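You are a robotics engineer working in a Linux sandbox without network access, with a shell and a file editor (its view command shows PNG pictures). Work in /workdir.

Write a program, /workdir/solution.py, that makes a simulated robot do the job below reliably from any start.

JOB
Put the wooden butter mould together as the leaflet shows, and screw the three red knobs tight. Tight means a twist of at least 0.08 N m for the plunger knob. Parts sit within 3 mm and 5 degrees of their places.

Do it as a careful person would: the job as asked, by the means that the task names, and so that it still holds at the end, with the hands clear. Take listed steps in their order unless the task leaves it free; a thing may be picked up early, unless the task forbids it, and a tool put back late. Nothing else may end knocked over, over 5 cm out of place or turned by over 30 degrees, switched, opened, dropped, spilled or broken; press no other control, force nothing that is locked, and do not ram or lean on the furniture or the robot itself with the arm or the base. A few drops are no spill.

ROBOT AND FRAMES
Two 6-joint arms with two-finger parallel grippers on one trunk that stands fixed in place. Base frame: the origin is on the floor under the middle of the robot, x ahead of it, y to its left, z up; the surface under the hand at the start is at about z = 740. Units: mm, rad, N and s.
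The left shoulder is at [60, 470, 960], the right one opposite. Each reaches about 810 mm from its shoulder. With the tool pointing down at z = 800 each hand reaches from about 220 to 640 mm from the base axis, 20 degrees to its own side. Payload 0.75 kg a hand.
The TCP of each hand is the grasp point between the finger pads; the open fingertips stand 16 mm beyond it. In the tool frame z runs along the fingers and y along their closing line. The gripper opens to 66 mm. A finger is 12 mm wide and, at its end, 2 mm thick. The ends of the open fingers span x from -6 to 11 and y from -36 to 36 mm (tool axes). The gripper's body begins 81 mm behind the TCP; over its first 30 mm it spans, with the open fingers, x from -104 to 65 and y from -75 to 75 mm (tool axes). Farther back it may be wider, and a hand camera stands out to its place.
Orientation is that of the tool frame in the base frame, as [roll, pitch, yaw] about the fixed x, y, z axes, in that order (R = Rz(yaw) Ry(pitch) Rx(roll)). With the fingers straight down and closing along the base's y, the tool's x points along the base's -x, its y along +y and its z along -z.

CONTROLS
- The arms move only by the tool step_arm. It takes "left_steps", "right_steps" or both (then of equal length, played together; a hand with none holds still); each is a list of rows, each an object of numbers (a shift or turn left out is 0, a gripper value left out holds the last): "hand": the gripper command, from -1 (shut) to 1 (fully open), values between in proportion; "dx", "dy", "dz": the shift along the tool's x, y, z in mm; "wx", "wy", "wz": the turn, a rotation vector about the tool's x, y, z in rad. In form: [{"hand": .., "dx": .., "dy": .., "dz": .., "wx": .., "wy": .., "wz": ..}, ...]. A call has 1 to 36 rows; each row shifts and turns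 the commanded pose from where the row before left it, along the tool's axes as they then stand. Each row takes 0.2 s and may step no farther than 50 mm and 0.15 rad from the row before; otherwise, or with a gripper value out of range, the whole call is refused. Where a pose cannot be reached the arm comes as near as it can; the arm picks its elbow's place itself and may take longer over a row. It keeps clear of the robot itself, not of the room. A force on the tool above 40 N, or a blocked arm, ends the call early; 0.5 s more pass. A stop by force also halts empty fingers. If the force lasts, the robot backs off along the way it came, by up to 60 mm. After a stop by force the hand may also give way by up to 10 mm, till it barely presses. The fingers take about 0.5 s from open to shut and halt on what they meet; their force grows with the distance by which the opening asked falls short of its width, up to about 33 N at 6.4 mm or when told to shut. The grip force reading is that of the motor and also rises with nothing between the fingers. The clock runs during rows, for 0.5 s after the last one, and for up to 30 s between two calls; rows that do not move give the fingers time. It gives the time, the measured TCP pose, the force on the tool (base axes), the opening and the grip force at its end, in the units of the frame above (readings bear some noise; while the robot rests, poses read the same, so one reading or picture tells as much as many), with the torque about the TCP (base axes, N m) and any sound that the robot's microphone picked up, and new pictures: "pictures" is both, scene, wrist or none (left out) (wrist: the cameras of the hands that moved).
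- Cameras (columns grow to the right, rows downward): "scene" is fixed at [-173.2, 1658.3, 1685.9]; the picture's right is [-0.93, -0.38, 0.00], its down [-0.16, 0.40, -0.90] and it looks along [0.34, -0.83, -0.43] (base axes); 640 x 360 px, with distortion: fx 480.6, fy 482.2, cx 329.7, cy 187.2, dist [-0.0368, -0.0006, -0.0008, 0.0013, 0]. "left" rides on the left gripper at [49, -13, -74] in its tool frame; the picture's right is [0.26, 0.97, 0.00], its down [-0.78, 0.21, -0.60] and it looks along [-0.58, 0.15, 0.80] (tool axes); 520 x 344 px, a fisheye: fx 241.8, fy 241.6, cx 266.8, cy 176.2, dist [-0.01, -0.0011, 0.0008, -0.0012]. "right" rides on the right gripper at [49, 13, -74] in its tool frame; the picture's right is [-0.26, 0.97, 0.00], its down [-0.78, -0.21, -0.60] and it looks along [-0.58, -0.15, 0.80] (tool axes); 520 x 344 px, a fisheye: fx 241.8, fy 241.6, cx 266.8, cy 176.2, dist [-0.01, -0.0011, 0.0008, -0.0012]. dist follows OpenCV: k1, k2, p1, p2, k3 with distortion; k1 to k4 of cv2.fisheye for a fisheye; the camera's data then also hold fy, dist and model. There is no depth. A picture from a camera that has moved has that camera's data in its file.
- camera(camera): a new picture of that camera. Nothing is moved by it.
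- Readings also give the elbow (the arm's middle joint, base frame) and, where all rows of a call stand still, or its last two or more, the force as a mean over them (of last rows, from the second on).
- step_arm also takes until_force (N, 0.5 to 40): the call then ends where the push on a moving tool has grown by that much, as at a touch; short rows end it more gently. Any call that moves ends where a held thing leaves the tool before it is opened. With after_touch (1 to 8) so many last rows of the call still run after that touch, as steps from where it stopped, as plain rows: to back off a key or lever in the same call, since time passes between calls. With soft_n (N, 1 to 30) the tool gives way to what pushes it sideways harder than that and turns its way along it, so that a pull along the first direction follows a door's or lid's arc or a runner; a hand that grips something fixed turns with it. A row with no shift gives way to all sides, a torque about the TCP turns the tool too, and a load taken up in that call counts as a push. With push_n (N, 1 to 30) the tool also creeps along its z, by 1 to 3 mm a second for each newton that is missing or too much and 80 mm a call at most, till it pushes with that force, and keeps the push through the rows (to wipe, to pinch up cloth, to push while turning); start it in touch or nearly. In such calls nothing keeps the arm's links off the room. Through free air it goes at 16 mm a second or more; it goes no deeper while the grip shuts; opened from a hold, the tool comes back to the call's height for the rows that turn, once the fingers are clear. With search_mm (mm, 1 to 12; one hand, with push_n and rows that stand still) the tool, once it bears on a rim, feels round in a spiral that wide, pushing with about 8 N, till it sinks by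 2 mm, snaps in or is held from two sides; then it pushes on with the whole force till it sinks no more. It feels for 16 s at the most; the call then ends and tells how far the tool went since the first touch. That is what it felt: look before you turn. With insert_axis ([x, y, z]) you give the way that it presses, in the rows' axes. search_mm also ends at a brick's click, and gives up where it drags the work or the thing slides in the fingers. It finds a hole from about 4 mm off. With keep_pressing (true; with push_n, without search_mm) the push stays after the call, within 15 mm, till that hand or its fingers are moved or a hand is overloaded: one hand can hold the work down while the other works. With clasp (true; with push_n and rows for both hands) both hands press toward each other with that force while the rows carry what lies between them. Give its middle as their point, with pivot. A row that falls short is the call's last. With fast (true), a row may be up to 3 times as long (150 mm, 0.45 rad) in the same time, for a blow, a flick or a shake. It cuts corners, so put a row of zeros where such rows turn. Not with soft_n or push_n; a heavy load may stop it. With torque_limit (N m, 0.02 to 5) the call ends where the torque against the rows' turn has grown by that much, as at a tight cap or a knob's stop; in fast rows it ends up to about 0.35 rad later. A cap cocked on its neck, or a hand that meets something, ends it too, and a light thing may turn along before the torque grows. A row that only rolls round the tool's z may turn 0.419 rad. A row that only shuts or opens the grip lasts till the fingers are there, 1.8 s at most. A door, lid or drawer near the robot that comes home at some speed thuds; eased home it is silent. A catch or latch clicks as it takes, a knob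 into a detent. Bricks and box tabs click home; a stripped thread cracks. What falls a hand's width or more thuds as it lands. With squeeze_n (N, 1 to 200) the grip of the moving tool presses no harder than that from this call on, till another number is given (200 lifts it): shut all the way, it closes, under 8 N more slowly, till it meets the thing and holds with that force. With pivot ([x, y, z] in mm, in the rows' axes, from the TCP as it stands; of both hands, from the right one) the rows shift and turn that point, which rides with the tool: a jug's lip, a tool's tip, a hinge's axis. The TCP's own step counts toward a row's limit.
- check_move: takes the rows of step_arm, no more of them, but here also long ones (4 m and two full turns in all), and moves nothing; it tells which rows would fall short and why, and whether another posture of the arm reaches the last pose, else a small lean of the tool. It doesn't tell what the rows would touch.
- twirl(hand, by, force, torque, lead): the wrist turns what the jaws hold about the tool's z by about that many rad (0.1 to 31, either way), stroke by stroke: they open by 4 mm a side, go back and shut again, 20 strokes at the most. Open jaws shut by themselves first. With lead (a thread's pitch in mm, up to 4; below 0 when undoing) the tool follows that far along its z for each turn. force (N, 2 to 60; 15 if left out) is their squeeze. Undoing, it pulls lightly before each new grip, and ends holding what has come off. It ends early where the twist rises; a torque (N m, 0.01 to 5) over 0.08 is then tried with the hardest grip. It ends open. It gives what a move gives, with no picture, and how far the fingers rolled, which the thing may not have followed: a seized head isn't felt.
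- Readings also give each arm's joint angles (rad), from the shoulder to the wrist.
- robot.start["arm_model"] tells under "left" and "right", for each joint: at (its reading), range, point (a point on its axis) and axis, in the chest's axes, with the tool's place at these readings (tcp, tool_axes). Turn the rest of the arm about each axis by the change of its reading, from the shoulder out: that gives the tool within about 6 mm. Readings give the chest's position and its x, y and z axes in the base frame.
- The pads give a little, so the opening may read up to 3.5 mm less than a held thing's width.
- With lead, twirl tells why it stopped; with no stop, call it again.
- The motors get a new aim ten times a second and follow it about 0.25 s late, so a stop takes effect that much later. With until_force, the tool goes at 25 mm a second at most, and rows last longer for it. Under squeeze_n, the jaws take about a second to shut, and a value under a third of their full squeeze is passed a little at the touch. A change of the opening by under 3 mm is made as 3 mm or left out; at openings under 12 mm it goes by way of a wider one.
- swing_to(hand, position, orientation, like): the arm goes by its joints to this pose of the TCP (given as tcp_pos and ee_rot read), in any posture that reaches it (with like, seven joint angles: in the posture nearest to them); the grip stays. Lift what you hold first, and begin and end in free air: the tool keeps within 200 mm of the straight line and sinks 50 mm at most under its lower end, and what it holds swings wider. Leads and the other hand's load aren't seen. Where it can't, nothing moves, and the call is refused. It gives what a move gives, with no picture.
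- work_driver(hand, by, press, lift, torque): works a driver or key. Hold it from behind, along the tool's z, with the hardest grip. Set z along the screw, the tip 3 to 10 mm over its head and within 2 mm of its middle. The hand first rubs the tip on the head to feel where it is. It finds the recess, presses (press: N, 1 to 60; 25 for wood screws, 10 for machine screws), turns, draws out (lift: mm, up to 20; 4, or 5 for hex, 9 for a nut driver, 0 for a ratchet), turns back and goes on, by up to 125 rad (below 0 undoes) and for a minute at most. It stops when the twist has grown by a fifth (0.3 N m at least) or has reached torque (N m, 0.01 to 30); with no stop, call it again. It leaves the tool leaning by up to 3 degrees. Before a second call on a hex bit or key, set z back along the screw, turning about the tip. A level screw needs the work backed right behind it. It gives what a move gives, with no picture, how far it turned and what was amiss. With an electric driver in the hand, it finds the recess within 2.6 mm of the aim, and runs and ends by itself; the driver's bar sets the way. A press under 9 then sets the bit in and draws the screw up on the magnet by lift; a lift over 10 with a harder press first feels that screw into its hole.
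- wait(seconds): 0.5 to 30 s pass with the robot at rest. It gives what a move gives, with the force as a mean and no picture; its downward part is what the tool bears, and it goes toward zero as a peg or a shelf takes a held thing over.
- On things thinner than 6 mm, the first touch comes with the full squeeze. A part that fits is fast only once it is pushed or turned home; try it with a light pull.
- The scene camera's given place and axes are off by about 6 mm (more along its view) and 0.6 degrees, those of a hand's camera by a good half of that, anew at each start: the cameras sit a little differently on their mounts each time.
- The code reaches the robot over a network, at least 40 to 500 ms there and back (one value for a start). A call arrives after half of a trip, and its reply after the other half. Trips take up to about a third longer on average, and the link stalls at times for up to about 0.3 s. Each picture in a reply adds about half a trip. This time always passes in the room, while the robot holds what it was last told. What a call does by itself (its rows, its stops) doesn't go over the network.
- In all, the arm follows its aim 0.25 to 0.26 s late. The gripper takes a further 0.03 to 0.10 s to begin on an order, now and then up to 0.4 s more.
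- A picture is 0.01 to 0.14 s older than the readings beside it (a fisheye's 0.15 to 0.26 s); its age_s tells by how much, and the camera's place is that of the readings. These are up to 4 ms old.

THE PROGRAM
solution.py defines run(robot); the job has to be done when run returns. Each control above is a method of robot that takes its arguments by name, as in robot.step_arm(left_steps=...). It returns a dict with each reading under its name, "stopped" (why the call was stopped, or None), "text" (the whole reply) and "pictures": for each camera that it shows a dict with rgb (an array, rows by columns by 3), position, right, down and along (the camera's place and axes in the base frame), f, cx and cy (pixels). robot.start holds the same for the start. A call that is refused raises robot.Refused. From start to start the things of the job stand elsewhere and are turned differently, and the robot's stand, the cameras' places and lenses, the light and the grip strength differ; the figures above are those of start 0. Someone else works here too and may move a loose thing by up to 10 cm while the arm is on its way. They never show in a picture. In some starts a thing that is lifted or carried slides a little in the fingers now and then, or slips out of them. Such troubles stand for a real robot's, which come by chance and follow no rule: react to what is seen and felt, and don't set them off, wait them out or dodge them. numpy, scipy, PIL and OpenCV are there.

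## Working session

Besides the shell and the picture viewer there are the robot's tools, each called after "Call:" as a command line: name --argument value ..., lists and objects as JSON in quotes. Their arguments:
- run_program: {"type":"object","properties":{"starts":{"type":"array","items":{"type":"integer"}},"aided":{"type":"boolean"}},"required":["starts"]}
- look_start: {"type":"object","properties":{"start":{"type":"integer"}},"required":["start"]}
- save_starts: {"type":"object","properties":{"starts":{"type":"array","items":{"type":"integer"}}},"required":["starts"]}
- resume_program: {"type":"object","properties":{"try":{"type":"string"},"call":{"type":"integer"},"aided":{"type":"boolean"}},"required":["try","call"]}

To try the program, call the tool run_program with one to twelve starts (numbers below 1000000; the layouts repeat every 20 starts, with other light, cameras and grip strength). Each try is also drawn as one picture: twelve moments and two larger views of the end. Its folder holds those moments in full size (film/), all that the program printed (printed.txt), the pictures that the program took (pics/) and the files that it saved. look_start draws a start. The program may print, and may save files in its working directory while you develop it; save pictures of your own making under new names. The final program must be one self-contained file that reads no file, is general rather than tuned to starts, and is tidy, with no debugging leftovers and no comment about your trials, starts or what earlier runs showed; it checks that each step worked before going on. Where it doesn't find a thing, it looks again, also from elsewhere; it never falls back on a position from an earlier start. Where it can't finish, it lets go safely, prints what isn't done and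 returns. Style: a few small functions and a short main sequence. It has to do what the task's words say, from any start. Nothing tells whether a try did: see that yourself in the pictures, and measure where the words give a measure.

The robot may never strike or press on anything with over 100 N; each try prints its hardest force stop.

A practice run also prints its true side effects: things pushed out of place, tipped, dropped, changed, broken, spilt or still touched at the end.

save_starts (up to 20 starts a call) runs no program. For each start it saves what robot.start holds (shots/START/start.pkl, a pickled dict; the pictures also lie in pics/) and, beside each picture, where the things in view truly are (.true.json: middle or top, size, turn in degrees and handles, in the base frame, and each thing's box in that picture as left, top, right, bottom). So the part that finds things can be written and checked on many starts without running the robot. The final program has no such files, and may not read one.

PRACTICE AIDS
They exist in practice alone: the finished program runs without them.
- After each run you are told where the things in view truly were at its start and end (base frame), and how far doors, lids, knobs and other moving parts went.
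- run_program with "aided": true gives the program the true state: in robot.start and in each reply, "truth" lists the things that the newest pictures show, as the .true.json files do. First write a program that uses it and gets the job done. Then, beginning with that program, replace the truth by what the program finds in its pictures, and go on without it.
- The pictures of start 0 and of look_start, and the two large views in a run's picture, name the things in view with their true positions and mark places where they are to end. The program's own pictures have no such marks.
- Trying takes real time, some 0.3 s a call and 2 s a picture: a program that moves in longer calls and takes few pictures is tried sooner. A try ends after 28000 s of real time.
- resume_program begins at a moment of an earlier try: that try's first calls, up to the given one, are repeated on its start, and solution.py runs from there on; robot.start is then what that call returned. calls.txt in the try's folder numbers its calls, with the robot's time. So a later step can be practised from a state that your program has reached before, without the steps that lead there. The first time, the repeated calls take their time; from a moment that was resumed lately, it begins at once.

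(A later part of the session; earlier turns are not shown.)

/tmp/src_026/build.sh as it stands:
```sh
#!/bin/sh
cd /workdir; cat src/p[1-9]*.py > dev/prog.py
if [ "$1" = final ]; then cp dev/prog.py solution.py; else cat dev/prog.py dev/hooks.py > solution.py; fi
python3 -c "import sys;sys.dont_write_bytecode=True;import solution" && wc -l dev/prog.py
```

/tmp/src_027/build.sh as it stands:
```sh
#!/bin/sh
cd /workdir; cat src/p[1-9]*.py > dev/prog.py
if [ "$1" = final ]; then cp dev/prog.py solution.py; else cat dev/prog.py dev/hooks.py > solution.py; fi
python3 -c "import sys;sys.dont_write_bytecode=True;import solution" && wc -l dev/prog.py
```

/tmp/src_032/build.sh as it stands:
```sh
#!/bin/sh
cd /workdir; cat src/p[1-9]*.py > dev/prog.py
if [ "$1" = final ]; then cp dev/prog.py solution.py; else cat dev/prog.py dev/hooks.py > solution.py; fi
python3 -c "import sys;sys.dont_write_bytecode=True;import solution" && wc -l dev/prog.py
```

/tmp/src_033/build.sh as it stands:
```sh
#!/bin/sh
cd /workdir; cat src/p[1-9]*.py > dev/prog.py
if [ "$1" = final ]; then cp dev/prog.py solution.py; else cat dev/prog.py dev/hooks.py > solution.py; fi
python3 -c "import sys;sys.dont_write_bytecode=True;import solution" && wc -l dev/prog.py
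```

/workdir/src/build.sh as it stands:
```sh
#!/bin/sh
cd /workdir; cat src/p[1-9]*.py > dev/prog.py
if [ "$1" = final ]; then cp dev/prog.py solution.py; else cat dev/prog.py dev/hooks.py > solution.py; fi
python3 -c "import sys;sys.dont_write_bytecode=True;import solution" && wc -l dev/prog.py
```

```bash
cd /workdir; src/build.sh final; cmp solution.py dev/prog.py; sed -n 1,45p solution.py; python3 -m pyflakes solution.py 2>&1 | head; grep -n -i "truth\|pickle\|open(\|debug\|trial\|todo\|start [0-9]\|earlier\|imwrite" solution.py; grep -n "print(" solution.py; grep -n "#" solution.py | grep -v "# ---" | cut -c1-170; python3 - <<'E'
import ast,re
src=open('/workdir/solution.py').read();t=ast.parse(src)
names=[n.name for n in ast.walk(t) if isinstance(n,(ast.FunctionDef,ast.ClassDef))]+[x.id for n in t.body if isinstance(n,ast.Assign) for x in ast.walk(n.targets[0]) if isinstance(x,ast.Name)]+[a.asname or a.name for n in t.body if isinstance(n,(ast.Import,ast.ImportFrom)) for a in n.names]
print('unused',[n for n in names if len(re.findall(r'\b'+n+r'\b',src))<2])
print('longest',sorted([(n.end_lineno-n.lineno+1,n.name) for n in ast.walk(t) if isinstance(n,ast.FunctionDef)])[-6:])
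E
```

```text
1833 dev/prog.py
"""Put the wooden butter mould together and screw its three knobs tight.

The hand cameras find the parts by colour and measure them by fitting their edges. One Kalman
filter holds the parts' poses and the errors of both arms. The base is drawn to where both hands
reach it; then each part is looked at, taken, measured in the fingers, eased home and checked.
"""
from collections import namedtuple
from contextlib import suppress
from copy import deepcopy
from functools import cache, cached_property, partial
from itertools import islice, product

import cv2
import numpy as np
from numpy.linalg import inv, norm
from scipy.ndimage import grey_erosion
from scipy.optimize import lsq_linear
from scipy.spatial import ConvexHull, cKDTree
from scipy.spatial.transform import Rotation

TABLE = 740.0
X, Y, Z = np.eye(3)
RANDOM = np.random.default_rng(0)


class Mishap(Exception):
    """A move or a check went wrong; the step can be tried again."""


class Unfinished(Exception):
    """The job cannot be brought to its end."""


# ---------------------------------------------------------------------------------------------
# Poses are 4 x 4 matrices; a step is a shift and a rotation vector. Most helpers take stacks.

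def unit(vectors):
    return vectors / np.maximum(norm(vectors, axis=-1, keepdims=True), 1e-12)


def turn(axis, angle=1.0):
    vectors = np.multiply.outer(angle, axis)
    return Rotation.from_rotvec(vectors.reshape(-1, 3)).as_matrix().reshape(*vectors.shape, 3)


python3.13: No module named pyflakes
1804:            print(f"Trying again: {mishap}.")
1828:        print("The mould is together and its knobs are tight.")
1830:        print(f"Stopped, as {reason}. Not done: {', '.join(name for name, _ in steps)}.")
35:# Poses are 4 x 4 matrices; a step is a shift and a rotation vector. Most helpers take stacks.
93:# The things, upright, with the origin in the middle of the underside. An edge is sampled as
94:# rows of (point, run to the next point, normal of one face, normal of the other face).
95:# A thing also lies still when turned by one of its rests, and rocks back upright from the angle "rocks".
96:# Above the height "steel" it does not have its colour.
97:# A pinch closes along an axis through a point of the thing, and has that point at a spot of the tool.
243:# Sections through a finger in the tool frame: z, x and y of both inner corners, outer y; y counts from the pad.
246:# Points of the hand's body: the fingers' rail, the bracket on one side and the camera on the other.
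284:# The arms
324:    # The errors: of the shoulder's pose, of each joint, of the camera's mount, and passing play.
502:# Pictures
701:# What is known of the table
1116:# Planning
1118:# A grip is the tool's pose from the thing.
1278:# Moving and looking
1280:# The left hand's stops on its tour of the table, as arguments of tool_at; the right hand mirrors them.
1415:# Handling
1533:# The job
1535:# Where each part goes on the base, how high above that it hovers and first meets others, which parts guide it,
1536:# by what share it hovers nearer the base's middle, and how far the hand may lean.
unused []
longest [(20, 'ease'), (23, 'advance'), (23, 'search_anyhow'), (23, 'take'), (24, 'fine_fit'), (26, 'measure')]
```

Call:
run_program --starts '[100,101,102,103,104,105,106,107,108,109]'

```text
start 100: the program ran to its end; ended at 2031 s after 1415 calls; force stops 0; side effects: none; picture: runs/034_start100/film.png
truly, at the start (base frame, mm): mould base middle [441.0, 52.0, 751.0], turned -115.0 degrees; mould side middle [506.0, 407.0, 776.0], turned -92.0 degrees; mould side middle [548.0, 406.0, 776.0], turned -92.0 degrees; mould divider middle [454.0, -195.0, 772.0], turned -90.0 degrees; mould divider middle [498.0, -195.0, 772.0], turned -90.0 degrees; mould end middle [542.0, -195.0, 788.0], turned -90.0 degrees; mould end middle [586.0, -195.0, 788.0], turned -90.0 degrees; butter plunger middle [776.0, 238.0, 785.0], turned 130.0 degrees; butter plunger middle [744.0, 402.0, 785.0], turned 43.0 degrees; butter plunger middle [265.0, 278.0, 785.0], turned 157.0 degrees; mould yoke middle [636.0, 101.0, 746.0], turned 80.0 degrees; plunger knob middle [325.0, -223.0, 753.0], turned 53.0 degrees; plunger knob middle [404.0, -339.0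, 753.0], turned 37.0 degrees; plunger knob middle [654.0, -72.0, 753.0], turned 169.0 degrees; short draining rack middle [520.0, -195.0, 750.0], turned -90.0 degrees; long draining rack middle [527.0, 406.0, 750.0], turned -92.0 degrees
truly, at the end (base frame, mm): mould base middle [305.0, -40.0, 751.0], turned -112.0 degrees; mould side middle [276.0, -28.0, 784.0], turned -112.0 degrees; mould side middle [333.0, -53.0, 784.0], turned 68.0 degrees; mould divider middle [316.0, -11.0, 787.0], turned 157.0 degrees; mould divider middle [293.0, -69.0, 787.0], turned 157.0 degrees; mould end middle [340.0, 46.0, 803.0], turned -23.0 degrees; mould end middle [269.0, -126.0, 803.0], turned -23.0 degrees; butter plunger middle [304.0, -40.0, 808.0], turned -26.0 degrees; butter plunger middle [281.0, -97.0, 808.0], turned -23.0 degrees; butter plunger middle [328.0, 18.0, 808.0], turned 157.0 degrees; mould yoke middle [304.0, -40.0, 832.0], turned 68.0 degrees; plunger knob middle [328.0, 18.0, 855.0], turned 63.0 degrees; plunger knob middle [281.0, -97.0, 855.0], turned 52.0 degrees; plunger knob middle [304.0, -40.0, 855.0], turned 158.0 degrees; long draining rack middle [526.0, 406.0, 750.0], turned -92.0 degrees; short draining rack middle [521.0, -195.0, 750.0], turned -90.0 degrees
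The mould is together and its knobs are tight.

start 101: the program ran to its end; ended at 1872 s after 1113 calls; force stops 0; side effects: none; picture: runs/034_start101/film.png
truly, at the start (base frame, mm): mould base middle [404.0, 88.0, 751.0], turned -24.0 degrees; mould side middle [425.0, 371.0, 776.0], turned -117.0 degrees; mould side middle [462.0, 352.0, 776.0], turned -117.0 degrees; mould divider middle [457.0, -169.0, 772.0], turned -89.0 degrees; mould divider middle [501.0, -169.0, 772.0], turned -89.0 degrees; mould end middle [545.0, -168.0, 788.0], turned -89.0 degrees; mould end middle [589.0, -168.0, 788.0], turned -89.0 degrees; butter plunger middle [691.0, 351.0, 785.0], turned 68.0 degrees; butter plunger middle [722.0, 510.0, 785.0], turned 131.0 degrees; butter plunger middle [652.0, 225.0, 785.0], turned -8.0 degrees; mould yoke middle [631.0, 36.0, 746.0], turned -73.0 degrees; plunger knob middle [358.0, -231.0, 753.0], turned 153.0 degrees; plunger knob middle [636.0, -361.0, 753.0], turned 78.0 degrees; plunger knob middle [717.0, -157.0, 753.0], turned 147.0 degrees; short draining rack middle [523.0, -168.0, 750.0], turned -89.0 degrees; long draining rack middle [444.0, 361.0, 750.0], turned -117.0 degrees
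truly, at the end (base frame, mm): mould base middle [334.0, -22.0, 751.0], turned -2.0 degrees; mould side middle [336.0, 10.0, 784.0], turned 178.0 degrees; mould side middle [333.0, -53.0, 784.0], turned -2.0 degrees; mould divider middle [366.0, -23.0, 787.0], turned -92.0 degrees; mould divider middle [304.0, -20.0, 788.0], turned -92.0 degrees; mould end middle [428.0, -25.0, 803.0], turned 88.0 degrees; mould end middle [241.0, -18.0, 804.0], turned 88.0 degrees; butter plunger middle [272.0, -19.0, 808.0], turned 84.0 degrees; butter plunger middle [335.0, -21.0, 808.0], turned 88.0 degrees; butter plunger middle [397.0, -24.0, 808.0], turned -5.0 degrees; mould yoke middle [334.0, -22.0, 832.0], turned -3.0 degrees; plunger knob middle [397.0, -24.0, 855.0], turned -166.0 degrees; plunger knob middle [272.0, -19.0, 855.0], turned 100.0 degrees; plunger knob middle [717.0, -157.0, 753.0], turned 147.0 degrees; long draining rack middle [443.0, 362.0, 750.0], turned -117.0 degrees
Trying again: no hand can bring the knob to its place.
Trying again: no hand can bring the knob to its place.
Trying again: the right arm stopped (out of reach).
Trying again: no hand can bring the knob to its place.
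Stopped, as no hand can bring the knob to its place. Not done: fit the next knob.

start 102: the program ran to its end; ended at 1734 s after 1226 calls; force stops 0; side effects: none; picture: runs/034_start102/film.png
truly, at the start (base frame, mm): mould base middle [509.0, 20.0, 751.0], turned 179.0 degrees; mould side middle [481.0, 299.0, 776.0], turned -84.0 degrees; mould side middle [522.0, 303.0, 776.0], turned -84.0 degrees; mould divider middle [364.0, -269.0, 772.0], turned -104.0 degrees; mould divider middle [406.0, -280.0, 772.0], turned -104.0 degrees; mould end middle [449.0, -291.0, 788.0], turned -104.0 degrees; mould end middle [492.0, -302.0, 788.0], turned -104.0 degrees; butter plunger middle [697.0, 281.0, 785.0], turned -21.0 degrees; butter plunger middle [300.0, 218.0, 785.0], turned -53.0 degrees; butter plunger middle [412.0, -137.0, 785.0], turned -68.0 degrees; mould yoke middle [684.0, -328.0, 746.0], turned 86.0 degrees; plunger knob middle [295.0, -361.0, 753.0], turned 101.0 degrees; plunger knob middle [647.0, -142.0, 753.0], turned -31.0 degrees; plunger knob middle [575.0, -386.0, 753.0], turned 171.0 degrees; short draining rack middle [428.0, -286.0, 750.0], turned -104.0 degrees; long draining rack middle [502.0, 301.0, 750.0], turned -84.0 degrees
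truly, at the end (base frame, mm): mould base middle [340.0, -18.0, 751.0], turned 179.0 degrees; mould side middle [342.0, 13.0, 784.0], turned -1.0 degrees; mould side middle [340.0, -50.0, 784.0], turned -1.0 degrees; mould divider middle [373.0, -19.0, 788.0], turned -91.0 degrees; mould divider middle [310.0, -18.0, 788.0], turned -92.0 degrees; mould end middle [434.0, -21.0, 803.0], turned 89.0 degrees; mould end middle [248.0, -16.0, 803.0], turned -91.0 degrees; butter plunger middle [341.0, -18.0, 808.0], turned -95.0 degrees; butter plunger middle [403.0, -19.0, 808.0], turned -1.0 degrees; butter plunger middle [279.0, -17.0, 808.0], turned -92.0 degrees; mould yoke middle [341.0, -18.0, 832.0], turned 179.0 degrees; plunger knob middle [403.0, -19.0, 855.0], turned 121.0 degrees; plunger knob middle [341.0, -18.0, 855.0], turned 32.0 degrees; plunger knob middle [279.0, -17.0, 855.0], turned -157.0 degrees; short draining rack middle [427.0, -286.0, 750.0], turned -104.0 degrees; long draining rack middle [502.0, 301.0, 750.0], turned -84.0 degrees
The mould is together and its knobs are tight.

start 103: the program ran to its end; ended at 1800 s after 1351 calls; force stops 0; side effects: none; picture: runs/034_start103/film.png
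truly, at the start (base frame, mm): mould base middle [465.0, 175.0, 751.0], turned 29.0 degrees; mould side middle [481.0, 504.0, 776.0], turned -90.0 degrees; mould side middle [523.0, 504.0, 776.0], turned -90.0 degrees; mould divider middle [477.0, -98.0, 772.0], turned -76.0 degrees; mould divider middle [520.0, -87.0, 772.0], turned -76.0 degrees; mould end middle [562.0, -77.0, 788.0], turned -76.0 degrees; mould end middle [605.0, -66.0, 788.0], turned -76.0 degrees; butter plunger middle [751.0, 548.0, 785.0], turned 29.0 degrees; butter plunger middle [631.0, 593.0, 785.0], turned -83.0 degrees; butter plunger middle [286.0, 385.0, 785.0], turned 136.0 degrees; mould yoke middle [670.0, 292.0, 746.0], turned -87.0 degrees; plunger knob middle [466.0, -262.0, 753.0], turned -127.0 degrees; plunger knob middle [621.0, -265.0, 753.0], turned -59.0 degrees; plunger knob middle [698.0, 120.0, 753.0], turned 101.0 degrees; short draining rack middle [541.0, -82.0, 750.0], turned -76.0 degrees; long draining rack middle [502.0, 504.0, 750.0], turned -90.0 degrees
truly, at the end (base frame, mm): mould base middle [317.0, -45.0, 751.0], turned 71.0 degrees; mould side middle [347.0, -55.0, 784.0], turned 71.0 degrees; mould side middle [288.0, -34.0, 784.0], turned 71.0 degrees; mould divider middle [307.0, -74.0, 788.0], turned 160.0 degrees; mould divider middle [328.0, -15.0, 788.0], turned 160.0 degrees; mould end middle [287.0, -133.0, 803.0], turned -20.0 degrees; mould end middle [348.0, 43.0, 803.0], turned -20.0 degrees; butter plunger middle [317.0, -45.0, 808.0], turned -23.0 degrees; butter plunger middle [338.0, 14.0, 808.0], turned 160.0 degrees; butter plunger middle [297.0, -103.0, 808.0], turned 160.0 degrees; mould yoke middle [318.0, -45.0, 832.0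], turned -109.0 degrees; plunger knob middle [297.0, -103.0, 855.0], turned -57.0 degrees; plunger knob middle [338.0, 14.0, 855.0], turned -14.0 degrees; plunger knob middle [317.0, -45.0, 855.0], turned -52.0 degrees; long draining rack middle [502.0, 504.0, 750.0], turned -90.0 degrees
Trying again: the knob is not where it was.
The mould is together and its knobs are tight.

start 104: the program ran to its end; ended at 1730 s after 1209 calls; force stops 0; side effects: none; picture: runs/034_start104/film.png
truly, at the start (base frame, mm): mould base middle [404.0, 17.0, 751.0], turned -15.0 degrees; mould side middle [450.0, 398.0, 776.0], turned -90.0 degrees; mould side middle [492.0, 398.0, 776.0], turned -90.0 degrees; mould divider middle [329.0, -217.0, 772.0], turned -86.0 degrees; mould divider middle [373.0, -214.0, 772.0], turned -86.0 degrees; mould end middle [417.0, -211.0, 788.0], turned -86.0 degrees; mould end middle [461.0, -208.0, 788.0], turned -86.0 degrees; butter plunger middle [595.0, 565.0, 785.0], turned -72.0 degrees; butter plunger middle [645.0, -24.0, 785.0], turned -17.0 degrees; butter plunger middle [760.0, 430.0, 785.0], turned 135.0 degrees; mould yoke middle [480.0, 205.0, 746.0], turned 10.0 degrees; plunger knob middle [552.0, -355.0, 753.0], turned -15.0 degrees; plunger knob middle [656.0, -321.0, 753.0], turned 113.0 degrees; plunger knob middle [565.0, -162.0, 753.0], turned 39.0 degrees; short draining rack middle [395.0, -213.0, 750.0], turned -86.0 degrees
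truly, at the end (base frame, mm): mould base middle [348.0, -28.0, 751.0], turned -16.0 degrees; mould side middle [339.0, -58.0, 784.0], turned 164.0 degrees; mould side middle [358.0, 2.0, 784.0], turned -16.0 degrees; mould divider middle [318.0, -19.0, 788.0], turned -108.0 degrees; mould divider middle [378.0, -37.0, 788.0], turned -107.0 degrees; mould end middle [259.0, -1.0, 803.0], turned -107.0 degrees; mould end middle [438.0, -54.0, 803.0], turned -107.0 degrees; butter plunger middle [289.0, -9.0, 808.0], turned -107.0 degrees; butter plunger middle [348.0, -28.0, 808.0], turned 70.0 degrees; butter plunger middle [408.0, -44.0, 808.0], turned 74.0 degrees; mould yoke middle [348.0, -27.0, 832.0], turned 163.0 degrees; plunger knob middle [289.0, -9.0, 855.0], turned 80.0 degrees; plunger knob middle [348.0, -28.0, 855.0], turned 165.0 degrees; plunger knob middle [408.0, -44.0, 855.0], turned 56.0 degrees; long draining rack middle [471.0, 398.0, 750.0], turned -90.0 degrees; short draining rack middle [395.0, -213.0, 750.0], turned -86.0 degrees
The mould is together and its knobs are tight.

start 105: the program ran to its end; ended at 1632 s after 1221 calls; force stops 0; side effects: none; picture: runs/034_start105/film.png
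truly, at the start (base frame, mm): mould base middle [446.0, 96.0, 751.0], turned 170.0 degrees; mould side middle [544.0, 376.0, 776.0], turned -91.0 degrees; mould side middle [586.0, 375.0, 776.0], turned -91.0 degrees; mould divider middle [435.0, -189.0, 772.0], turned -66.0 degrees; mould divider middle [475.0, -171.0, 772.0], turned -66.0 degrees; mould end middle [515.0, -153.0, 788.0], turned -66.0 degrees; mould end middle [555.0, -135.0, 788.0], turned -66.0 degrees; butter plunger middle [708.0, 459.0, 785.0], turned -14.0 degrees; butter plunger middle [351.0, 325.0, 785.0], turned 66.0 degrees; butter plunger middle [441.0, 241.0, 785.0], turned 79.0 degrees; mould yoke middle [655.0, -109.0, 746.0], turned -84.0 degrees; plunger knob middle [519.0, -333.0, 753.0], turned 67.0 degrees; plunger knob middle [582.0, -379.0, 753.0], turned 177.0 degrees; plunger knob middle [450.0, -293.0, 753.0], turned 106.0 degrees; short draining rack middle [495.0, -162.0, 750.0], turned -66.0 degrees
truly, at the end (base frame, mm): mould base middle [328.0, -15.0, 751.0], turned 179.0 degrees; mould side middle [329.0, 16.0, 784.0], turned -1.0 degrees; mould side middle [327.0, -47.0, 784.0], turned -1.0 degrees; mould divider middle [359.0, -16.0, 788.0], turned -92.0 degrees; mould divider middle [297.0, -14.0, 787.0], turned -92.0 degrees; mould end middle [421.0, -17.0, 803.0], turned 88.0 degrees; mould end middle [235.0, -13.0, 803.0], turned -92.0 degrees; butter plunger middle [328.0, -15.0, 808.0], turned -94.0 degrees; butter plunger middle [391.0, -16.0, 808.0], turned 89.0 degrees; butter plunger middle [266.0, -13.0, 808.0], turned 88.0 degrees; mould yoke middle [328.0, -15.0, 832.0], turned -1.0 degrees; plunger knob middle [391.0, -16.0, 855.0], turned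 84.0 degrees; long draining rack middle [565.0, 375.0, 750.0], turned -91.0 degrees
The mould is together and its knobs are tight.

start 106: the program ran to its end; ended at 1529 s after 1214 calls; force stops 0; side effects: none; picture: runs/034_start106/film.png
truly, at the start (base frame, mm): mould base middle [464.0, -67.0, 751.0], turned 8.0 degrees; mould side middle [392.0, 277.0, 776.0], turned -88.0 degrees; mould side middle [434.0, 279.0, 776.0], turned -88.0 degrees; mould divider middle [315.0, -267.0, 772.0], turned -78.0 degrees; mould divider middle [358.0, -258.0, 772.0], turned -78.0 degrees; mould end middle [402.0, -249.0, 788.0], turned -78.0 degrees; mould end middle [445.0, -240.0, 788.0], turned -78.0 degrees; butter plunger middle [611.0, 184.0, 785.0], turned 123.0 degrees; butter plunger middle [598.0, 496.0, 785.0], turned -150.0 degrees; butter plunger middle [507.0, 120.0, 785.0], turned -130.0 degrees; mould yoke middle [654.0, -75.0, 746.0], turned 91.0 degrees; plunger knob middle [394.0, -475.0, 753.0], turned 177.0 degrees; plunger knob middle [573.0, -255.0, 753.0], turned -59.0 degrees; plunger knob middle [618.0, -387.0, 753.0], turned 56.0 degrees; short draining rack middle [380.0, -253.0, 750.0], turned -78.0 degrees; long draining rack middle [413.0, 278.0, 750.0], turned -88.0 degrees
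truly, at the end (base frame, mm): mould base middle [336.0, -25.0, 751.0], turned 7.0 degrees; mould side middle [332.0, 6.0, 784.0], turned 7.0 degrees; mould side middle [339.0, -56.0, 784.0], turned 7.0 degrees; mould divider middle [367.0, -21.0, 788.0], turned -83.0 degrees; mould divider middle [304.0, -29.0, 788.0], turned -83.0 degrees; mould end middle [428.0, -13.0, 803.0], turned -83.0 degrees; mould end middle [244.0, -37.0, 803.0], turned -83.0 degrees; butter plunger middle [335.0, -25.0, 808.0], turned 95.0 degrees; butter plunger middle [398.0, -16.0, 808.0], turned -173.0 degrees; butter plunger middle [274.0, -33.0, 808.0], turned -83.0 degrees; mould yoke middle [335.0, -24.0, 832.0], turned 7.0 degrees; plunger knob middle [398.0, -16.0, 855.0], turned -117.0 degrees; plunger knob middle [274.0, -33.0, 855.0], turned -19.0 degrees; plunger knob middle [335.0, -25.0, 855.0], turned 106.0 degrees; long draining rack middle [413.0, 278.0, 750.0], turned -88.0 degrees; short draining rack middle [380.0, -253.0, 750.0], turned -78.0 degrees
The mould is together and its knobs are tight.

start 107: the program ran to its end; ended at 1781 s after 1191 calls; force stops 0; side effects: none; picture: runs/034_start107/film.png
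truly, at the start (base frame, mm): mould base middle [396.0, 61.0, 751.0], turned -91.0 degrees; mould side middle [413.0, 386.0, 776.0], turned -89.0 degrees; mould side middle [455.0, 387.0, 776.0], turned -89.0 degrees; mould divider middle [428.0, -168.0, 772.0], turned -101.0 degrees; mould divider middle [472.0, -176.0, 772.0], turned -101.0 degrees; mould end middle [515.0, -184.0, 788.0], turned -101.0 degrees; mould end middle [558.0, -192.0, 788.0], turned -101.0 degrees; butter plunger middle [733.0, 487.0, 785.0], turned 16.0 degrees; butter plunger middle [533.0, 354.0, 785.0], turned -90.0 degrees; butter plunger middle [607.0, 423.0, 785.0], turned -44.0 degrees; mould yoke middle [564.0, 178.0, 746.0], turned -79.0 degrees; plunger knob middle [663.0, -277.0, 753.0], turned -9.0 degrees; plunger knob middle [532.0, -302.0, 753.0], turned -96.0 degrees; plunger knob middle [367.0, -211.0, 753.0], turned 3.0 degrees; short draining rack middle [493.0, -180.0, 750.0], turned -101.0 degrees
truly, at the end (base frame, mm): mould base middle [283.0, -15.0, 751.0], turned -92.0 degrees; mould side middle [315.0, -15.0, 784.0], turned -92.0 degrees; mould side middle [252.0, -13.0, 784.0], turned -92.0 degrees; mould divider middle [282.0, -46.0, 787.0], turned 178.0 degrees; mould divider middle [284.0, 17.0, 788.0], turned 178.0 degrees; mould end middle [280.0, -107.0, 803.0], turned 178.0 degrees; mould end middle [286.0, 79.0, 803.0], turned -2.0 degrees; butter plunger middle [283.0, -14.0, 808.0], turned -95.0 degrees; butter plunger middle [285.0, 48.0, 808.0], turned -93.0 degrees; mould yoke middle [283.0, -14.0, 832.0], turned -91.0 degrees; plunger knob middle [283.0, -14.0, 855.0], turned 36.0 degrees; plunger knob middle [285.0, 48.0, 855.0],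 turned -109.0 degrees; plunger knob middle [282.0, -76.0, 855.0], turned 55.0 degrees; long draining rack middle [434.0, 386.0, 750.0], turned -89.0 degrees; short draining rack middle [493.0, -180.0, 750.0], turned -101.0 degrees
The mould is together and its knobs are tight.

start 108: the program ran to its end; ended at 1845 s after 1264 calls; force stops 0; side effects: none; picture: runs/034_start108/film.png
truly, at the start (base frame, mm): mould base middle [406.0, 96.0, 751.0], turned 88.0 degrees; mould side middle [442.0, 445.0, 776.0], turned -87.0 degrees; mould side middle [484.0, 447.0, 776.0], turned -87.0 degrees; mould divider middle [479.0, -181.0, 772.0], turned -100.0 degrees; mould divider middle [523.0, -189.0, 772.0], turned -100.0 degrees; mould end middle [566.0, -196.0, 788.0], turned -100.0 degrees; mould end middle [610.0, -204.0, 788.0], turned -100.0 degrees; butter plunger middle [697.0, 384.0, 785.0], turned -13.0 degrees; butter plunger middle [280.0, 176.0, 785.0], turned -8.0 degrees; butter plunger middle [625.0, 272.0, 785.0], turned 68.0 degrees; mould yoke middle [521.0, 53.0, 746.0], turned -89.0 degrees; plunger knob middle [392.0, -112.0, 753.0], turned -27.0 degrees; plunger knob middle [553.0, -406.0, 753.0], turned -151.0 degrees; plunger knob middle [605.0, 10.0, 753.0], turned -40.0 degrees; short draining rack middle [544.0, -192.0, 750.0], turned -100.0 degrees
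truly, at the end (base frame, mm): mould base middle [283.0, -16.0, 751.0], turned 88.0 degrees; mould side middle [251.0, -14.0, 784.0], turned -92.0 degrees; mould side middle [314.0, -17.0, 784.0], turned -92.0 degrees; mould divider middle [284.0, 16.0, 788.0], turned 177.0 degrees; mould divider middle [282.0, -47.0, 787.0], turned 177.0 degrees; mould end middle [287.0, 77.0, 803.0], turned -3.0 degrees; mould end middle [279.0, -109.0, 803.0], turned -3.0 degrees; butter plunger middle [283.0, -15.0, 808.0], turned -96.0 degrees; butter plunger middle [286.0, 46.0, 808.0], turned -3.0 degrees; butter plunger middle [280.0, -78.0, 808.0], turned -2.0 degrees; mould yoke middle [283.0, -16.0, 832.0], turned -92.0 degrees; plunger knob middle [286.0, 46.0, 855.0], turned -87.0 degrees; plunger knob middle [280.0, -78.0, 855.0], turned -91.0 degrees; plunger knob middle [283.0, -15.0, 855.0], turned 3.0 degrees; long draining rack middle [463.0, 446.0, 750.0], turned -87.0 degrees
The mould is together and its knobs are tight.

start 109: the program ran to its end; ended at 1591 s after 1257 calls; force stops 0; side effects: none; picture: runs/034_start109/film.png
truly, at the start (base frame, mm): mould base middle [509.0, 35.0, 751.0], turned -88.0 degrees; mould side middle [455.0, 352.0, 776.0], turned -67.0 degrees; mould side middle [493.0, 369.0, 776.0], turned -67.0 degrees; mould divider middle [458.0, -192.0, 772.0], turned -96.0 degrees; mould divider middle [501.0, -197.0, 772.0], turned -96.0 degrees; mould end middle [545.0, -201.0, 788.0], turned -96.0 degrees; mould end middle [589.0, -206.0, 788.0], turned -96.0 degrees; butter plunger middle [701.0, 430.0, 785.0], turned -50.0 degrees; butter plunger middle [647.0, 236.0, 785.0], turned -114.0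 degrees; butter plunger middle [346.0, 48.0, 785.0], turned -9.0 degrees; mould yoke middle [638.0, 64.0, 746.0], turned -101.0 degrees; plunger knob middle [331.0, -344.0, 753.0], turned 175.0 degrees; plunger knob middle [510.0, -358.0, 753.0], turned 82.0 degrees; plunger knob middle [663.0, -151.0, 753.0], turned 87.0 degrees; short draining rack middle [523.0, -199.0, 750.0], turned -96.0 degrees; long draining rack middle [474.0, 360.0, 750.0], turned -67.0 degrees
truly, at the end (base frame, mm): mould base middle [326.0, -29.0, 751.0], turned -89.0 degrees; mould side middle [295.0, -29.0, 784.0], turned -89.0 degrees; mould side middle [358.0, -29.0, 784.0], turned -90.0 degrees; mould divider middle [326.0, 3.0, 788.0], turned 180.0 degrees; mould divider middle [327.0, -60.0, 788.0], turned 180.0 degrees; mould end middle [325.0, 64.0, 803.0], turned -180.0 degrees; mould end middle [327.0, -122.0, 803.0], turned 0.0 degrees; butter plunger middle [326.0, -29.0, 808.0], turned -93.0 degrees; butter plunger middle [327.0, -91.0, 808.0], turned -180.0 degrees; mould yoke middle [326.0, -28.0, 832.0], turned -90.0 degrees; plunger knob middle [326.0, 33.0, 855.0], turned -143.0 degrees; plunger knob middle [327.0, -91.0, 855.0], turned 127.0 degrees; plunger knob middle [326.0, -29.0, 855.0], turned 146.0 degrees; long draining rack middle [474.0, 360.0, 750.0], turned -67.0 degrees; short draining rack middle [523.0, -199.0, 750.0], turned -96.0 degrees
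The mould is together and its knobs are tight.
```

```bash
cd /workdir; cat src/p6_plan.py; sed -n 1,162p src/p3_arm.py
```

```text
# ---------------------------------------------------------------------------------------------
# Planning

# A grip is the tool's pose from the thing.
Hold = namedtuple("Hold", "arm grip pinch cost")
Move = namedtuple("Move", "arm thing grip pinch goal")
HOVER, MOST_LEAN = 42.0, 1.06
SMALL = ("knob", "plunger")


def clearance(points, things):
    """The least distance from the points to the things."""
    points, least = points.reshape(-1, 3), 100.0
    for thing in things:
        local = apply(inv(thing.pose), points)
        local = local[(abs(local) < thing.extent + least).all(1), None]
        least = np.maximum(thing.boxes[:, 0] - local, local - thing.boxes[:, 1]).max(2).min(initial=least)
    return least


def room(half, places, other):
    """The gap on the table between a thing with these half sizes, at each of the places, and another thing."""
    corners = apply(other.pose, grid(*np.transpose([other.extent * (-1, -1, 0), other.extent])))
    hull = corners[cv2.convexHull(np.float32(corners[:, :2]), returnPoints=False).ravel()]
    outline = np.vstack([np.linspace(a, b, int(norm(b - a) / 20) + 2) for a, b in zip(hull, np.roll(hull, 1, 0))])
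    back, least = inv(places)[..., :2, :], np.inf
    for x, y, _ in outline:
        beyond = abs(back[..., 0] * x + back[..., 1] * y + back[..., 3]) - half[:2]
        least = np.minimum(least, np.maximum(beyond[..., 0], beyond[..., 1]))
    return least


def span(arm, places):
    """The level distance from the arm's shoulder."""
    return norm(places[..., :2, 3] - arm.shoulder[:2, 3], axis=-1)


def grasps(thing, lifts):
    """All tool poses that would pinch the thing where it lies, with their pinches."""
    for pinch, sign in product(thing.shape.pinches, (1, -1)):
        across = sign * thing.pose[:3, :3] @ pinch.axis
        along = unit(np.cross(Z, across))
        if pinch.lifts == lifts and abs(across[2]) < 0.85:
            frame = pose(apply(thing.pose, pinch.point)[0], np.c_[along, across, np.cross(along, across)])
            tools = frame @ pose(rotation=turn(Y, np.arange(-12, 13) * np.pi / 36)) @ inv(pose(pinch.spot))
            tips = np.vstack([finger_points(pinch.opening, side, [15]) for side in (1, -1)])
            tools = at(z=np.maximum(0, TABLE + 2.5 - apply(tools, tips)[..., 2].min(1))) @ tools
            for tool in tools[(tilt(tools) < MOST_LEAN) & off_table(tools, pinch)]:
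                yield tool, pinch


def off_table(tools, pinch):
    """Whether the fingertips stay above the table, and the hand's body well above it."""
    points = hand_corners(pinch.opening)
    return (tools[..., 2, :3] @ points.T + 0.06 * points[:, 2]).min(-1) + tools[..., 2, 3] > TABLE


def grasp_cost(scene, arm, thing, tool, pinch):
    """How awkward it is for a hand to get to a pinch; infinite if it cannot. After each impasse less room will do."""
    way = np.array([tool, tool @ at(z=-HOVER), at(z=25) @ tool])
    leeway = arm.leeway(way)
    if min(leeway - (0.25, 0, 0)) < 0 or not arm.can_lift(tool):
        return np.inf
    points = apply(way[:2], hand_points(pinch.opening))
    space = clearance(points, scene.obstacles(thing))
    if space < 3 - 1.3 * scene.impasses or clearance(points, [thing]) < 1:
        return np.inf
    return pinch.cost + 3 / (space + 1.5) + max(0, 1 - min(leeway)) + tilt(tool) + 0.04 * abs(arm.joints_for(tool)[5])


def holds_on(scene, thing, lifts=True):
    """The ways in which a thing is held or can be taken."""
    if thing.hand:
        return [Hold(thing.hand, inv(thing.local), thing.pinch, 0)]
    return [Hold(arm, inv(thing.pose) @ tool, pinch, cost) for tool, pinch in grasps(thing, lifts) for arm in scene.arms
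            if (cost := grasp_cost(scene, arm, thing, tool, pinch)) < np.inf]


def plan(scene, thing, holds, goals, costs, lean=MOST_LEAN, above=20):
    """The cheapest move that puts a thing at one of the goals with one of the holds, or None."""
    table = np.full((len(holds), len(goals)), np.inf)
    for row, (arm, grip, pinch, effort) in zip(table, holds):
        level = tilt(goals @ grip) < lean
        if len(tools := goals[level] @ grip):
            effort = effort + tilt(tools) + 0.06 * abs(arm.joints_for(tools)[:, 5])
            row[level] = np.where((arm.leeway(tools) > 1) & off_table(tools, pinch), costs[level] + effort, np.inf)
    for index in np.argsort(table, axis=None)[:min(300, np.isfinite(table).sum())]:
        (arm, grip, pinch, _), goal = holds[index // len(goals)], goals[index % len(goals)]
        if (arm.leeway(at(z=above) @ goal @ grip) > 0.5 and arm.can_lift(goal @ grip)
                and clearance(apply(goal @ grip, hand_points(pinch.opening)), scene.obstacles(thing)) > 2.5):
            return Move(arm, thing, grip, pinch, goal)
    return None


def free_spots(scene, thing, arms, avoid=()):
    """Free places for an upright thing, and their costs, which are low within easy reach of one of the arms."""
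    x, y, yaw = grid(range(260, 640, 30), range(-480, 560, 30), np.arange(12) * np.pi / 6).T
    places = at(x, y, TABLE, yaw)
    remote = np.min([abs(span(arm, places) - 440) - 100 for arm in arms], 0).clip(0)
    space = np.min([room(thing.extent, places, other) for other in scene.obstacles(thing) + list(avoid)], 0)
    costs = norm(places[:, :2, 3] - thing.pose[:2, 3], axis=1) / 500 + (50 - space).clip(0) / 50 + remote / 30
    free = (space > 22) & (remote < 150)
    return places[free], costs[free]


def plan_aside(scene, thing, arms, avoid=()):
    """A move that leaves a thing on a free spot, upright or so that it rocks upright, or None."""
    holds, (places, costs) = holds_on(scene, thing), free_spots(scene, thing, arms, avoid)
    rocking = [places @ tipped(thing, X * thing.shape.rocks) @ alike for alike in symmetries(thing.shape)]
    moves = (plan(scene, thing, holds, goals, costs) for goals in (places, *rocking))
    return next(filter(None, moves), None)


def stands_up(scene, thing, place):
    """Whether a hand could stand a thing up if it lay at this place."""
    kept, thing.local = thing.local, place
    move = plan_aside(scene, thing, scene.arms)
    thing.local = kept
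    return bool(move)


def lay_downs(scene, thing):
    """Moves that lay a thing down on a free spot, if need be by letting it topple, each with how it then lies."""
    holds, (places, costs) = holds_on(scene, thing), free_spots(scene, thing, scene.arms)
    for place, rest in product(places[np.argsort(costs + RANDOM.random(len(costs)))[:40]], thing.shape.rests):
        poses = place @ np.array([tipped(thing, rest * (share, 1, 1)) for share in (1, 1.2, 1.45)])
        goals = (poses[:, None] @ symmetries(thing.shape)).reshape(-1, 4, 4)
        if clearance(thing.points(poses), scene.obstacles(thing)) > 12:
            if move := plan(scene, thing, holds, goals, np.arange(len(goals)) // thing.shape.symmetry):
                yield move, poses[0]


def plan_turn_over(scene, thing):
    """A move that lays a thing where a hand can stand it up next, or at least anew; None if there is none."""
    move = None
    for move, place in islice(lay_downs(scene, thing), 30):
        if stands_up(scene, thing, place):
            break
    return move


def slide_route(scene, thing, awkwardness):
    """The poses through which to slide a thing to a less awkward place, round whatever cannot be put aside."""
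    shifts, yaws = np.arange(-24, 25) * 12, np.arange(-12, 13) * 0.08
    places = moved(thing.pose, grid(shifts, shifts, [0], [0], [0], yaws)).reshape(len(shifts), len(shifts), -1, 4, 4)
    toll = np.ones(places.shape[:3])
    for other in scene.obstacles(thing):
        if not other.support:
            squeeze = np.clip(1 - room(thing.extent, places, other) / 20, 0, 1)
            toll += 1.5 * squeeze if other.name in SMALL else 2000 * squeeze ** 5
    cost = awkwardness(places) + 4 * toll + 12 * abs(yaws)
    steps = norm(grid(*[(-1, 0, 1)] * 3), axis=1).reshape(3, 3, 3) / 2
    for _ in range(60):
        cost = np.minimum(cost, grey_erosion(cost, structure=-steps, mode="nearest") + toll / 2)
    cost, route = np.pad(cost, 1, constant_values=np.inf), [np.array(toll.shape) // 2]
    while True:
        around = cost[tuple(slice(i, i + 3) for i in route[-1])] + steps
        if around.min() + toll[tuple(route[-1])] / 2 > around[1, 1, 1] + 1e-6:
            return places[tuple(np.transpose(route))]
        route.append(route[-1] + np.unravel_index(around.argmin(), around.shape) - 1)


# ---------------------------------------------------------------------------------------------
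# The arms

UPPER_ARM, ELBOW_SET = np.hypot(300, 59.55), np.arctan2(59.55, 300)
FOREARM, HAND, STRETCH, SHOULDER_END = 300.0, 199.85, 597.0, 1.19
STICKY = np.array([False, True, True, False, False, False])


def forward(joints):
    """The tool's pose, from the shoulder."""
    upper = turn(Z, joints[0]) @ turn(Y, joints[1])
    fore = upper @ turn(Y, joints[2])
    tool = fore @ turn(Z, joints[3]) @ turn(Y, joints[4]) @ turn(Z, joints[5])
    return pose((upper @ turn(Y, ELBOW_SET) * UPPER_ARM + fore * FOREARM + tool * HAND) @ Z, tool)


def inverse(tool):
    """The joint angles for tool poses given from the shoulder."""
    x, y, z = (tool[..., :3, 3] - tool[..., :3, 2] * HAND).T
    cosine = (x * x + y * y + z * z - UPPER_ARM ** 2 - FOREARM ** 2) / (2 * UPPER_ARM * FOREARM)
    bend, swing = np.arccos(np.clip(cosine, -1, 1)), np.arctan2(y, x)
    pitch = np.arctan2(np.hypot(x, y), z) - np.arctan2(FOREARM * np.sin(bend), UPPER_ARM + FOREARM * np.cos(bend))
    wrist = turn(Y, -pitch - bend) @ turn(Z, -swing) @ tool[..., :3, :3]
    return np.stack([swing, pitch - ELBOW_SET, bend + ELBOW_SET, np.arctan2(wrist[..., 1, 2], wrist[..., 0, 2]),
                     np.arccos(np.clip(wrist[..., 2, 2], -1, 1)), np.arctan2(wrist[..., 2, 1], -wrist[..., 2, 0])], -1)


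def lead_for(joints, heading):
    """What the joints have to be told beyond their goal to overcome weight and friction."""
    load = (np.sin(joints[1] + ELBOW_SET) + np.sin(joints[1] + joints[2])) / 2
    return (heading * (2, 10 + 12 * load, 9, 2, 3, 5) - (0, 25 * load, 6, 0, 0, 0)) / 1000


def tool_at(x, y, z, yaw=0.0, lean_x=0.0, lean_y=0.0):
    """A tool pointing down, turned by yaw and then leant about a level axis."""
    return pose((x, y, z), turn((lean_x, lean_y, 0)) @ turn(Z, yaw) @ turn(Y, np.pi))


class Arm:
    """One arm with its gripper and camera. Its poses are true ones, not the motors' readings."""

    # The errors: of the shoulder's pose, of each joint, of the camera's mount, and passing play.
    SPREAD = np.r_[3, 3, 6, [0.008] * 3, [0.025] * 6, [3.5] * 3, [0.005] * 3, [0.4] * 3, [0.0025] * 3]

    def __init__(self, robot, name, side):
        self.robot, self.name, self.side = robot, name, side
        self.shoulder = at(60, 470 * side, 960)
        self.errors = np.zeros(len(self.SPREAD))
        self.note(robot.start)
        self.lose_aim()
        picture = robot.start["pictures"][name]
        axes = Rotation.from_matrix(np.transpose([picture[key] for key in ("right", "down", "along")]))
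        self.mount = inv(self.reading) @ pose(picture["position"], axes.as_matrix())

    def note(self, reply):
        self.angles = list(map(float, reply[self.name + "_joint angles"]))
        self.joints = np.delete(self.angles, 2) * (-self.side, 1, 1, -self.side, 1, -self.side)
        self.reading = self.shoulder @ forward(self.joints)
        self.opening = reply[self.name + "_opening"]
        self.bearing, self.twist = reply[self.name + "_ft_force"][2], reply[self.name + "_ft_torque"][2]
        return reply

    def correct(self, step):
        self.errors = self.errors + step

    def tool_for(self, joints, errors):
        return moved(moved(self.shoulder, errors[:6]) @ forward(joints + errors[6:12]), errors[18:])

    def camera_for(self, joints, errors):
        return self.tool_for(joints, errors) @ moved(self.mount, errors[12:18])

    def joints_for(self, tool):
        shoulder = moved(self.shoulder, self.errors[:6])
        return inverse(inv(shoulder) @ moved(tool, -self.errors[18:])) - self.errors[6:12]

    @property
    def tool(self):
        return self.tool_for(self.joints, self.errors)

    def wrist(self, tool):
        return tool[..., :3, 3] - tool[..., :3, 2] * HAND - self.shoulder[:3, 3] - self.errors[:3]

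    def line_to(self, place):
        """The direction from the shoulder to a place."""
        x, y = place[:2, 3] - self.shoulder[:2, 3]
        return np.arctan2(y, x)

    def leeway(self, tools):
        """How far the poses keep off the joints' limits and a straight elbow or wrist: 0 is barely, 1 is amply."""
        _, shoulder, elbow, twist, bend, roll = self.joints_for(tools).T
        return np.min([(STRETCH + 0.1 - norm(self.wrist(tools), axis=-1)) / 6, (SHOULDER_END - shoulder) / 0.03,
                       (2.67 - elbow) / 0.02, (1.9 - abs(twist)) / 0.2, (bend - 0.12) / 0.18, (2.1 - bend) / 0.1,
                       (2.98 - abs(roll)) / 0.25], 0)

    def stance(self, tool):
        """The arguments of tool_at for this pose, with the yaw that the wrist's roll allows."""
        lean = unit(np.cross(-Z, tool[:3, 2])) * tilt(tool)
        ahead, wrist = -turn(-lean) @ tool[:3, 0], self.wrist(tool)
        yaw = np.unwrap([np.arctan2(wrist[1], wrist[0]), np.arctan2(ahead[1], ahead[0])])[1]
        return np.r_[tool[:3, 3], yaw, lean[:2]]

    def drawn_in(self, tool):
        """The pose, brought toward the shoulder as far as the arm's length asks."""
        x, y, z = self.wrist(tool)
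        excess = max(0, 1 - np.sqrt(STRETCH ** 2 - z * z) / np.hypot(x, y))
        return at(-x * excess, -y * excess) @ tool

    def can_lift(self, tool):
        return self.leeway(self.drawn_in(at(z=110) @ tool)) > 0

    def path(self, corners, stride=32):
        """Poses one row apart, from the first corner through the others."""
        stances, poses = [self.stance(corner) for corner in corners], []
        for start, end in zip(stances, stances[1:]):
            change = end - start
            count = int(max(norm(change[:3]) / stride, (abs(change[3]) + norm(change[4:])) / 0.11)) + 1
            poses += [self.drawn_in(tool_at(*(start + change * (i + 1) / count))) for i in range(count)]
        return np.array(poses)

    def call(self, control, **arguments):
        try:
            return self.note(getattr(self.robot, control)(**arguments))
        except self.robot.Refused as refusal:
            self.lose_aim()
            raise Mishap(f"the {self.name} arm refused a move") from refusal

    def lose_aim(self):
        self.aim, self.heading = self.reading, np.zeros(6)

    def send(self, rows, **options):
        for first in range(0, len(rows), 36):
            reply = self.call("step_arm", **{self.name + "_steps": rows[first:first + 36]}, **options)
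            if reason := reply["stopped"] or "out of reach" in reply["text"] and "out of reach":
                self.lose_aim()
                if "torque grew" not in reason:
                    raise Mishap(f"the {self.name} arm stopped ({reason})")
        return reply

    def drive(self, aims, stride=48):
        """Give the joints these aims, one after the other."""
        rows = []
        for joints in aims:
            joints[1] = min(joints[1], SHOULDER_END)
            step = gap(self.aim, self.shoulder @ forward(joints))
            count = int(max(norm(step[:3]) / stride, norm(step[3:]) / 0.145)) + 1
            for _ in range(count):
                own = (step / count).reshape(2, 3) @ self.aim[:3, :3]
                rows.append(dict(zip(("dx", "dy", "dz", "wx", "wy", "wz"), own.ravel().tolist())))
                self.aim = moved(self.aim, step / count)
        self.send(rows)

    def follow(self, poses):
        """Go through the poses, taking up the shoulder's friction wherever it has to turn back."""
        postures, aims = [self.joints, *self.joints_for(poses)], []
        for last, joints in zip(postures, postures[1:]):
            before = self.heading
            self.heading = np.where(abs(joints - last) > 0.002, np.sign(joints - last), before)
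            if self.heading[1] != before[1]:
                aims.append(last + lead_for(last, self.heading))
            aims.append(joints + lead_for(joints, self.heading))
        self.drive(aims)
```

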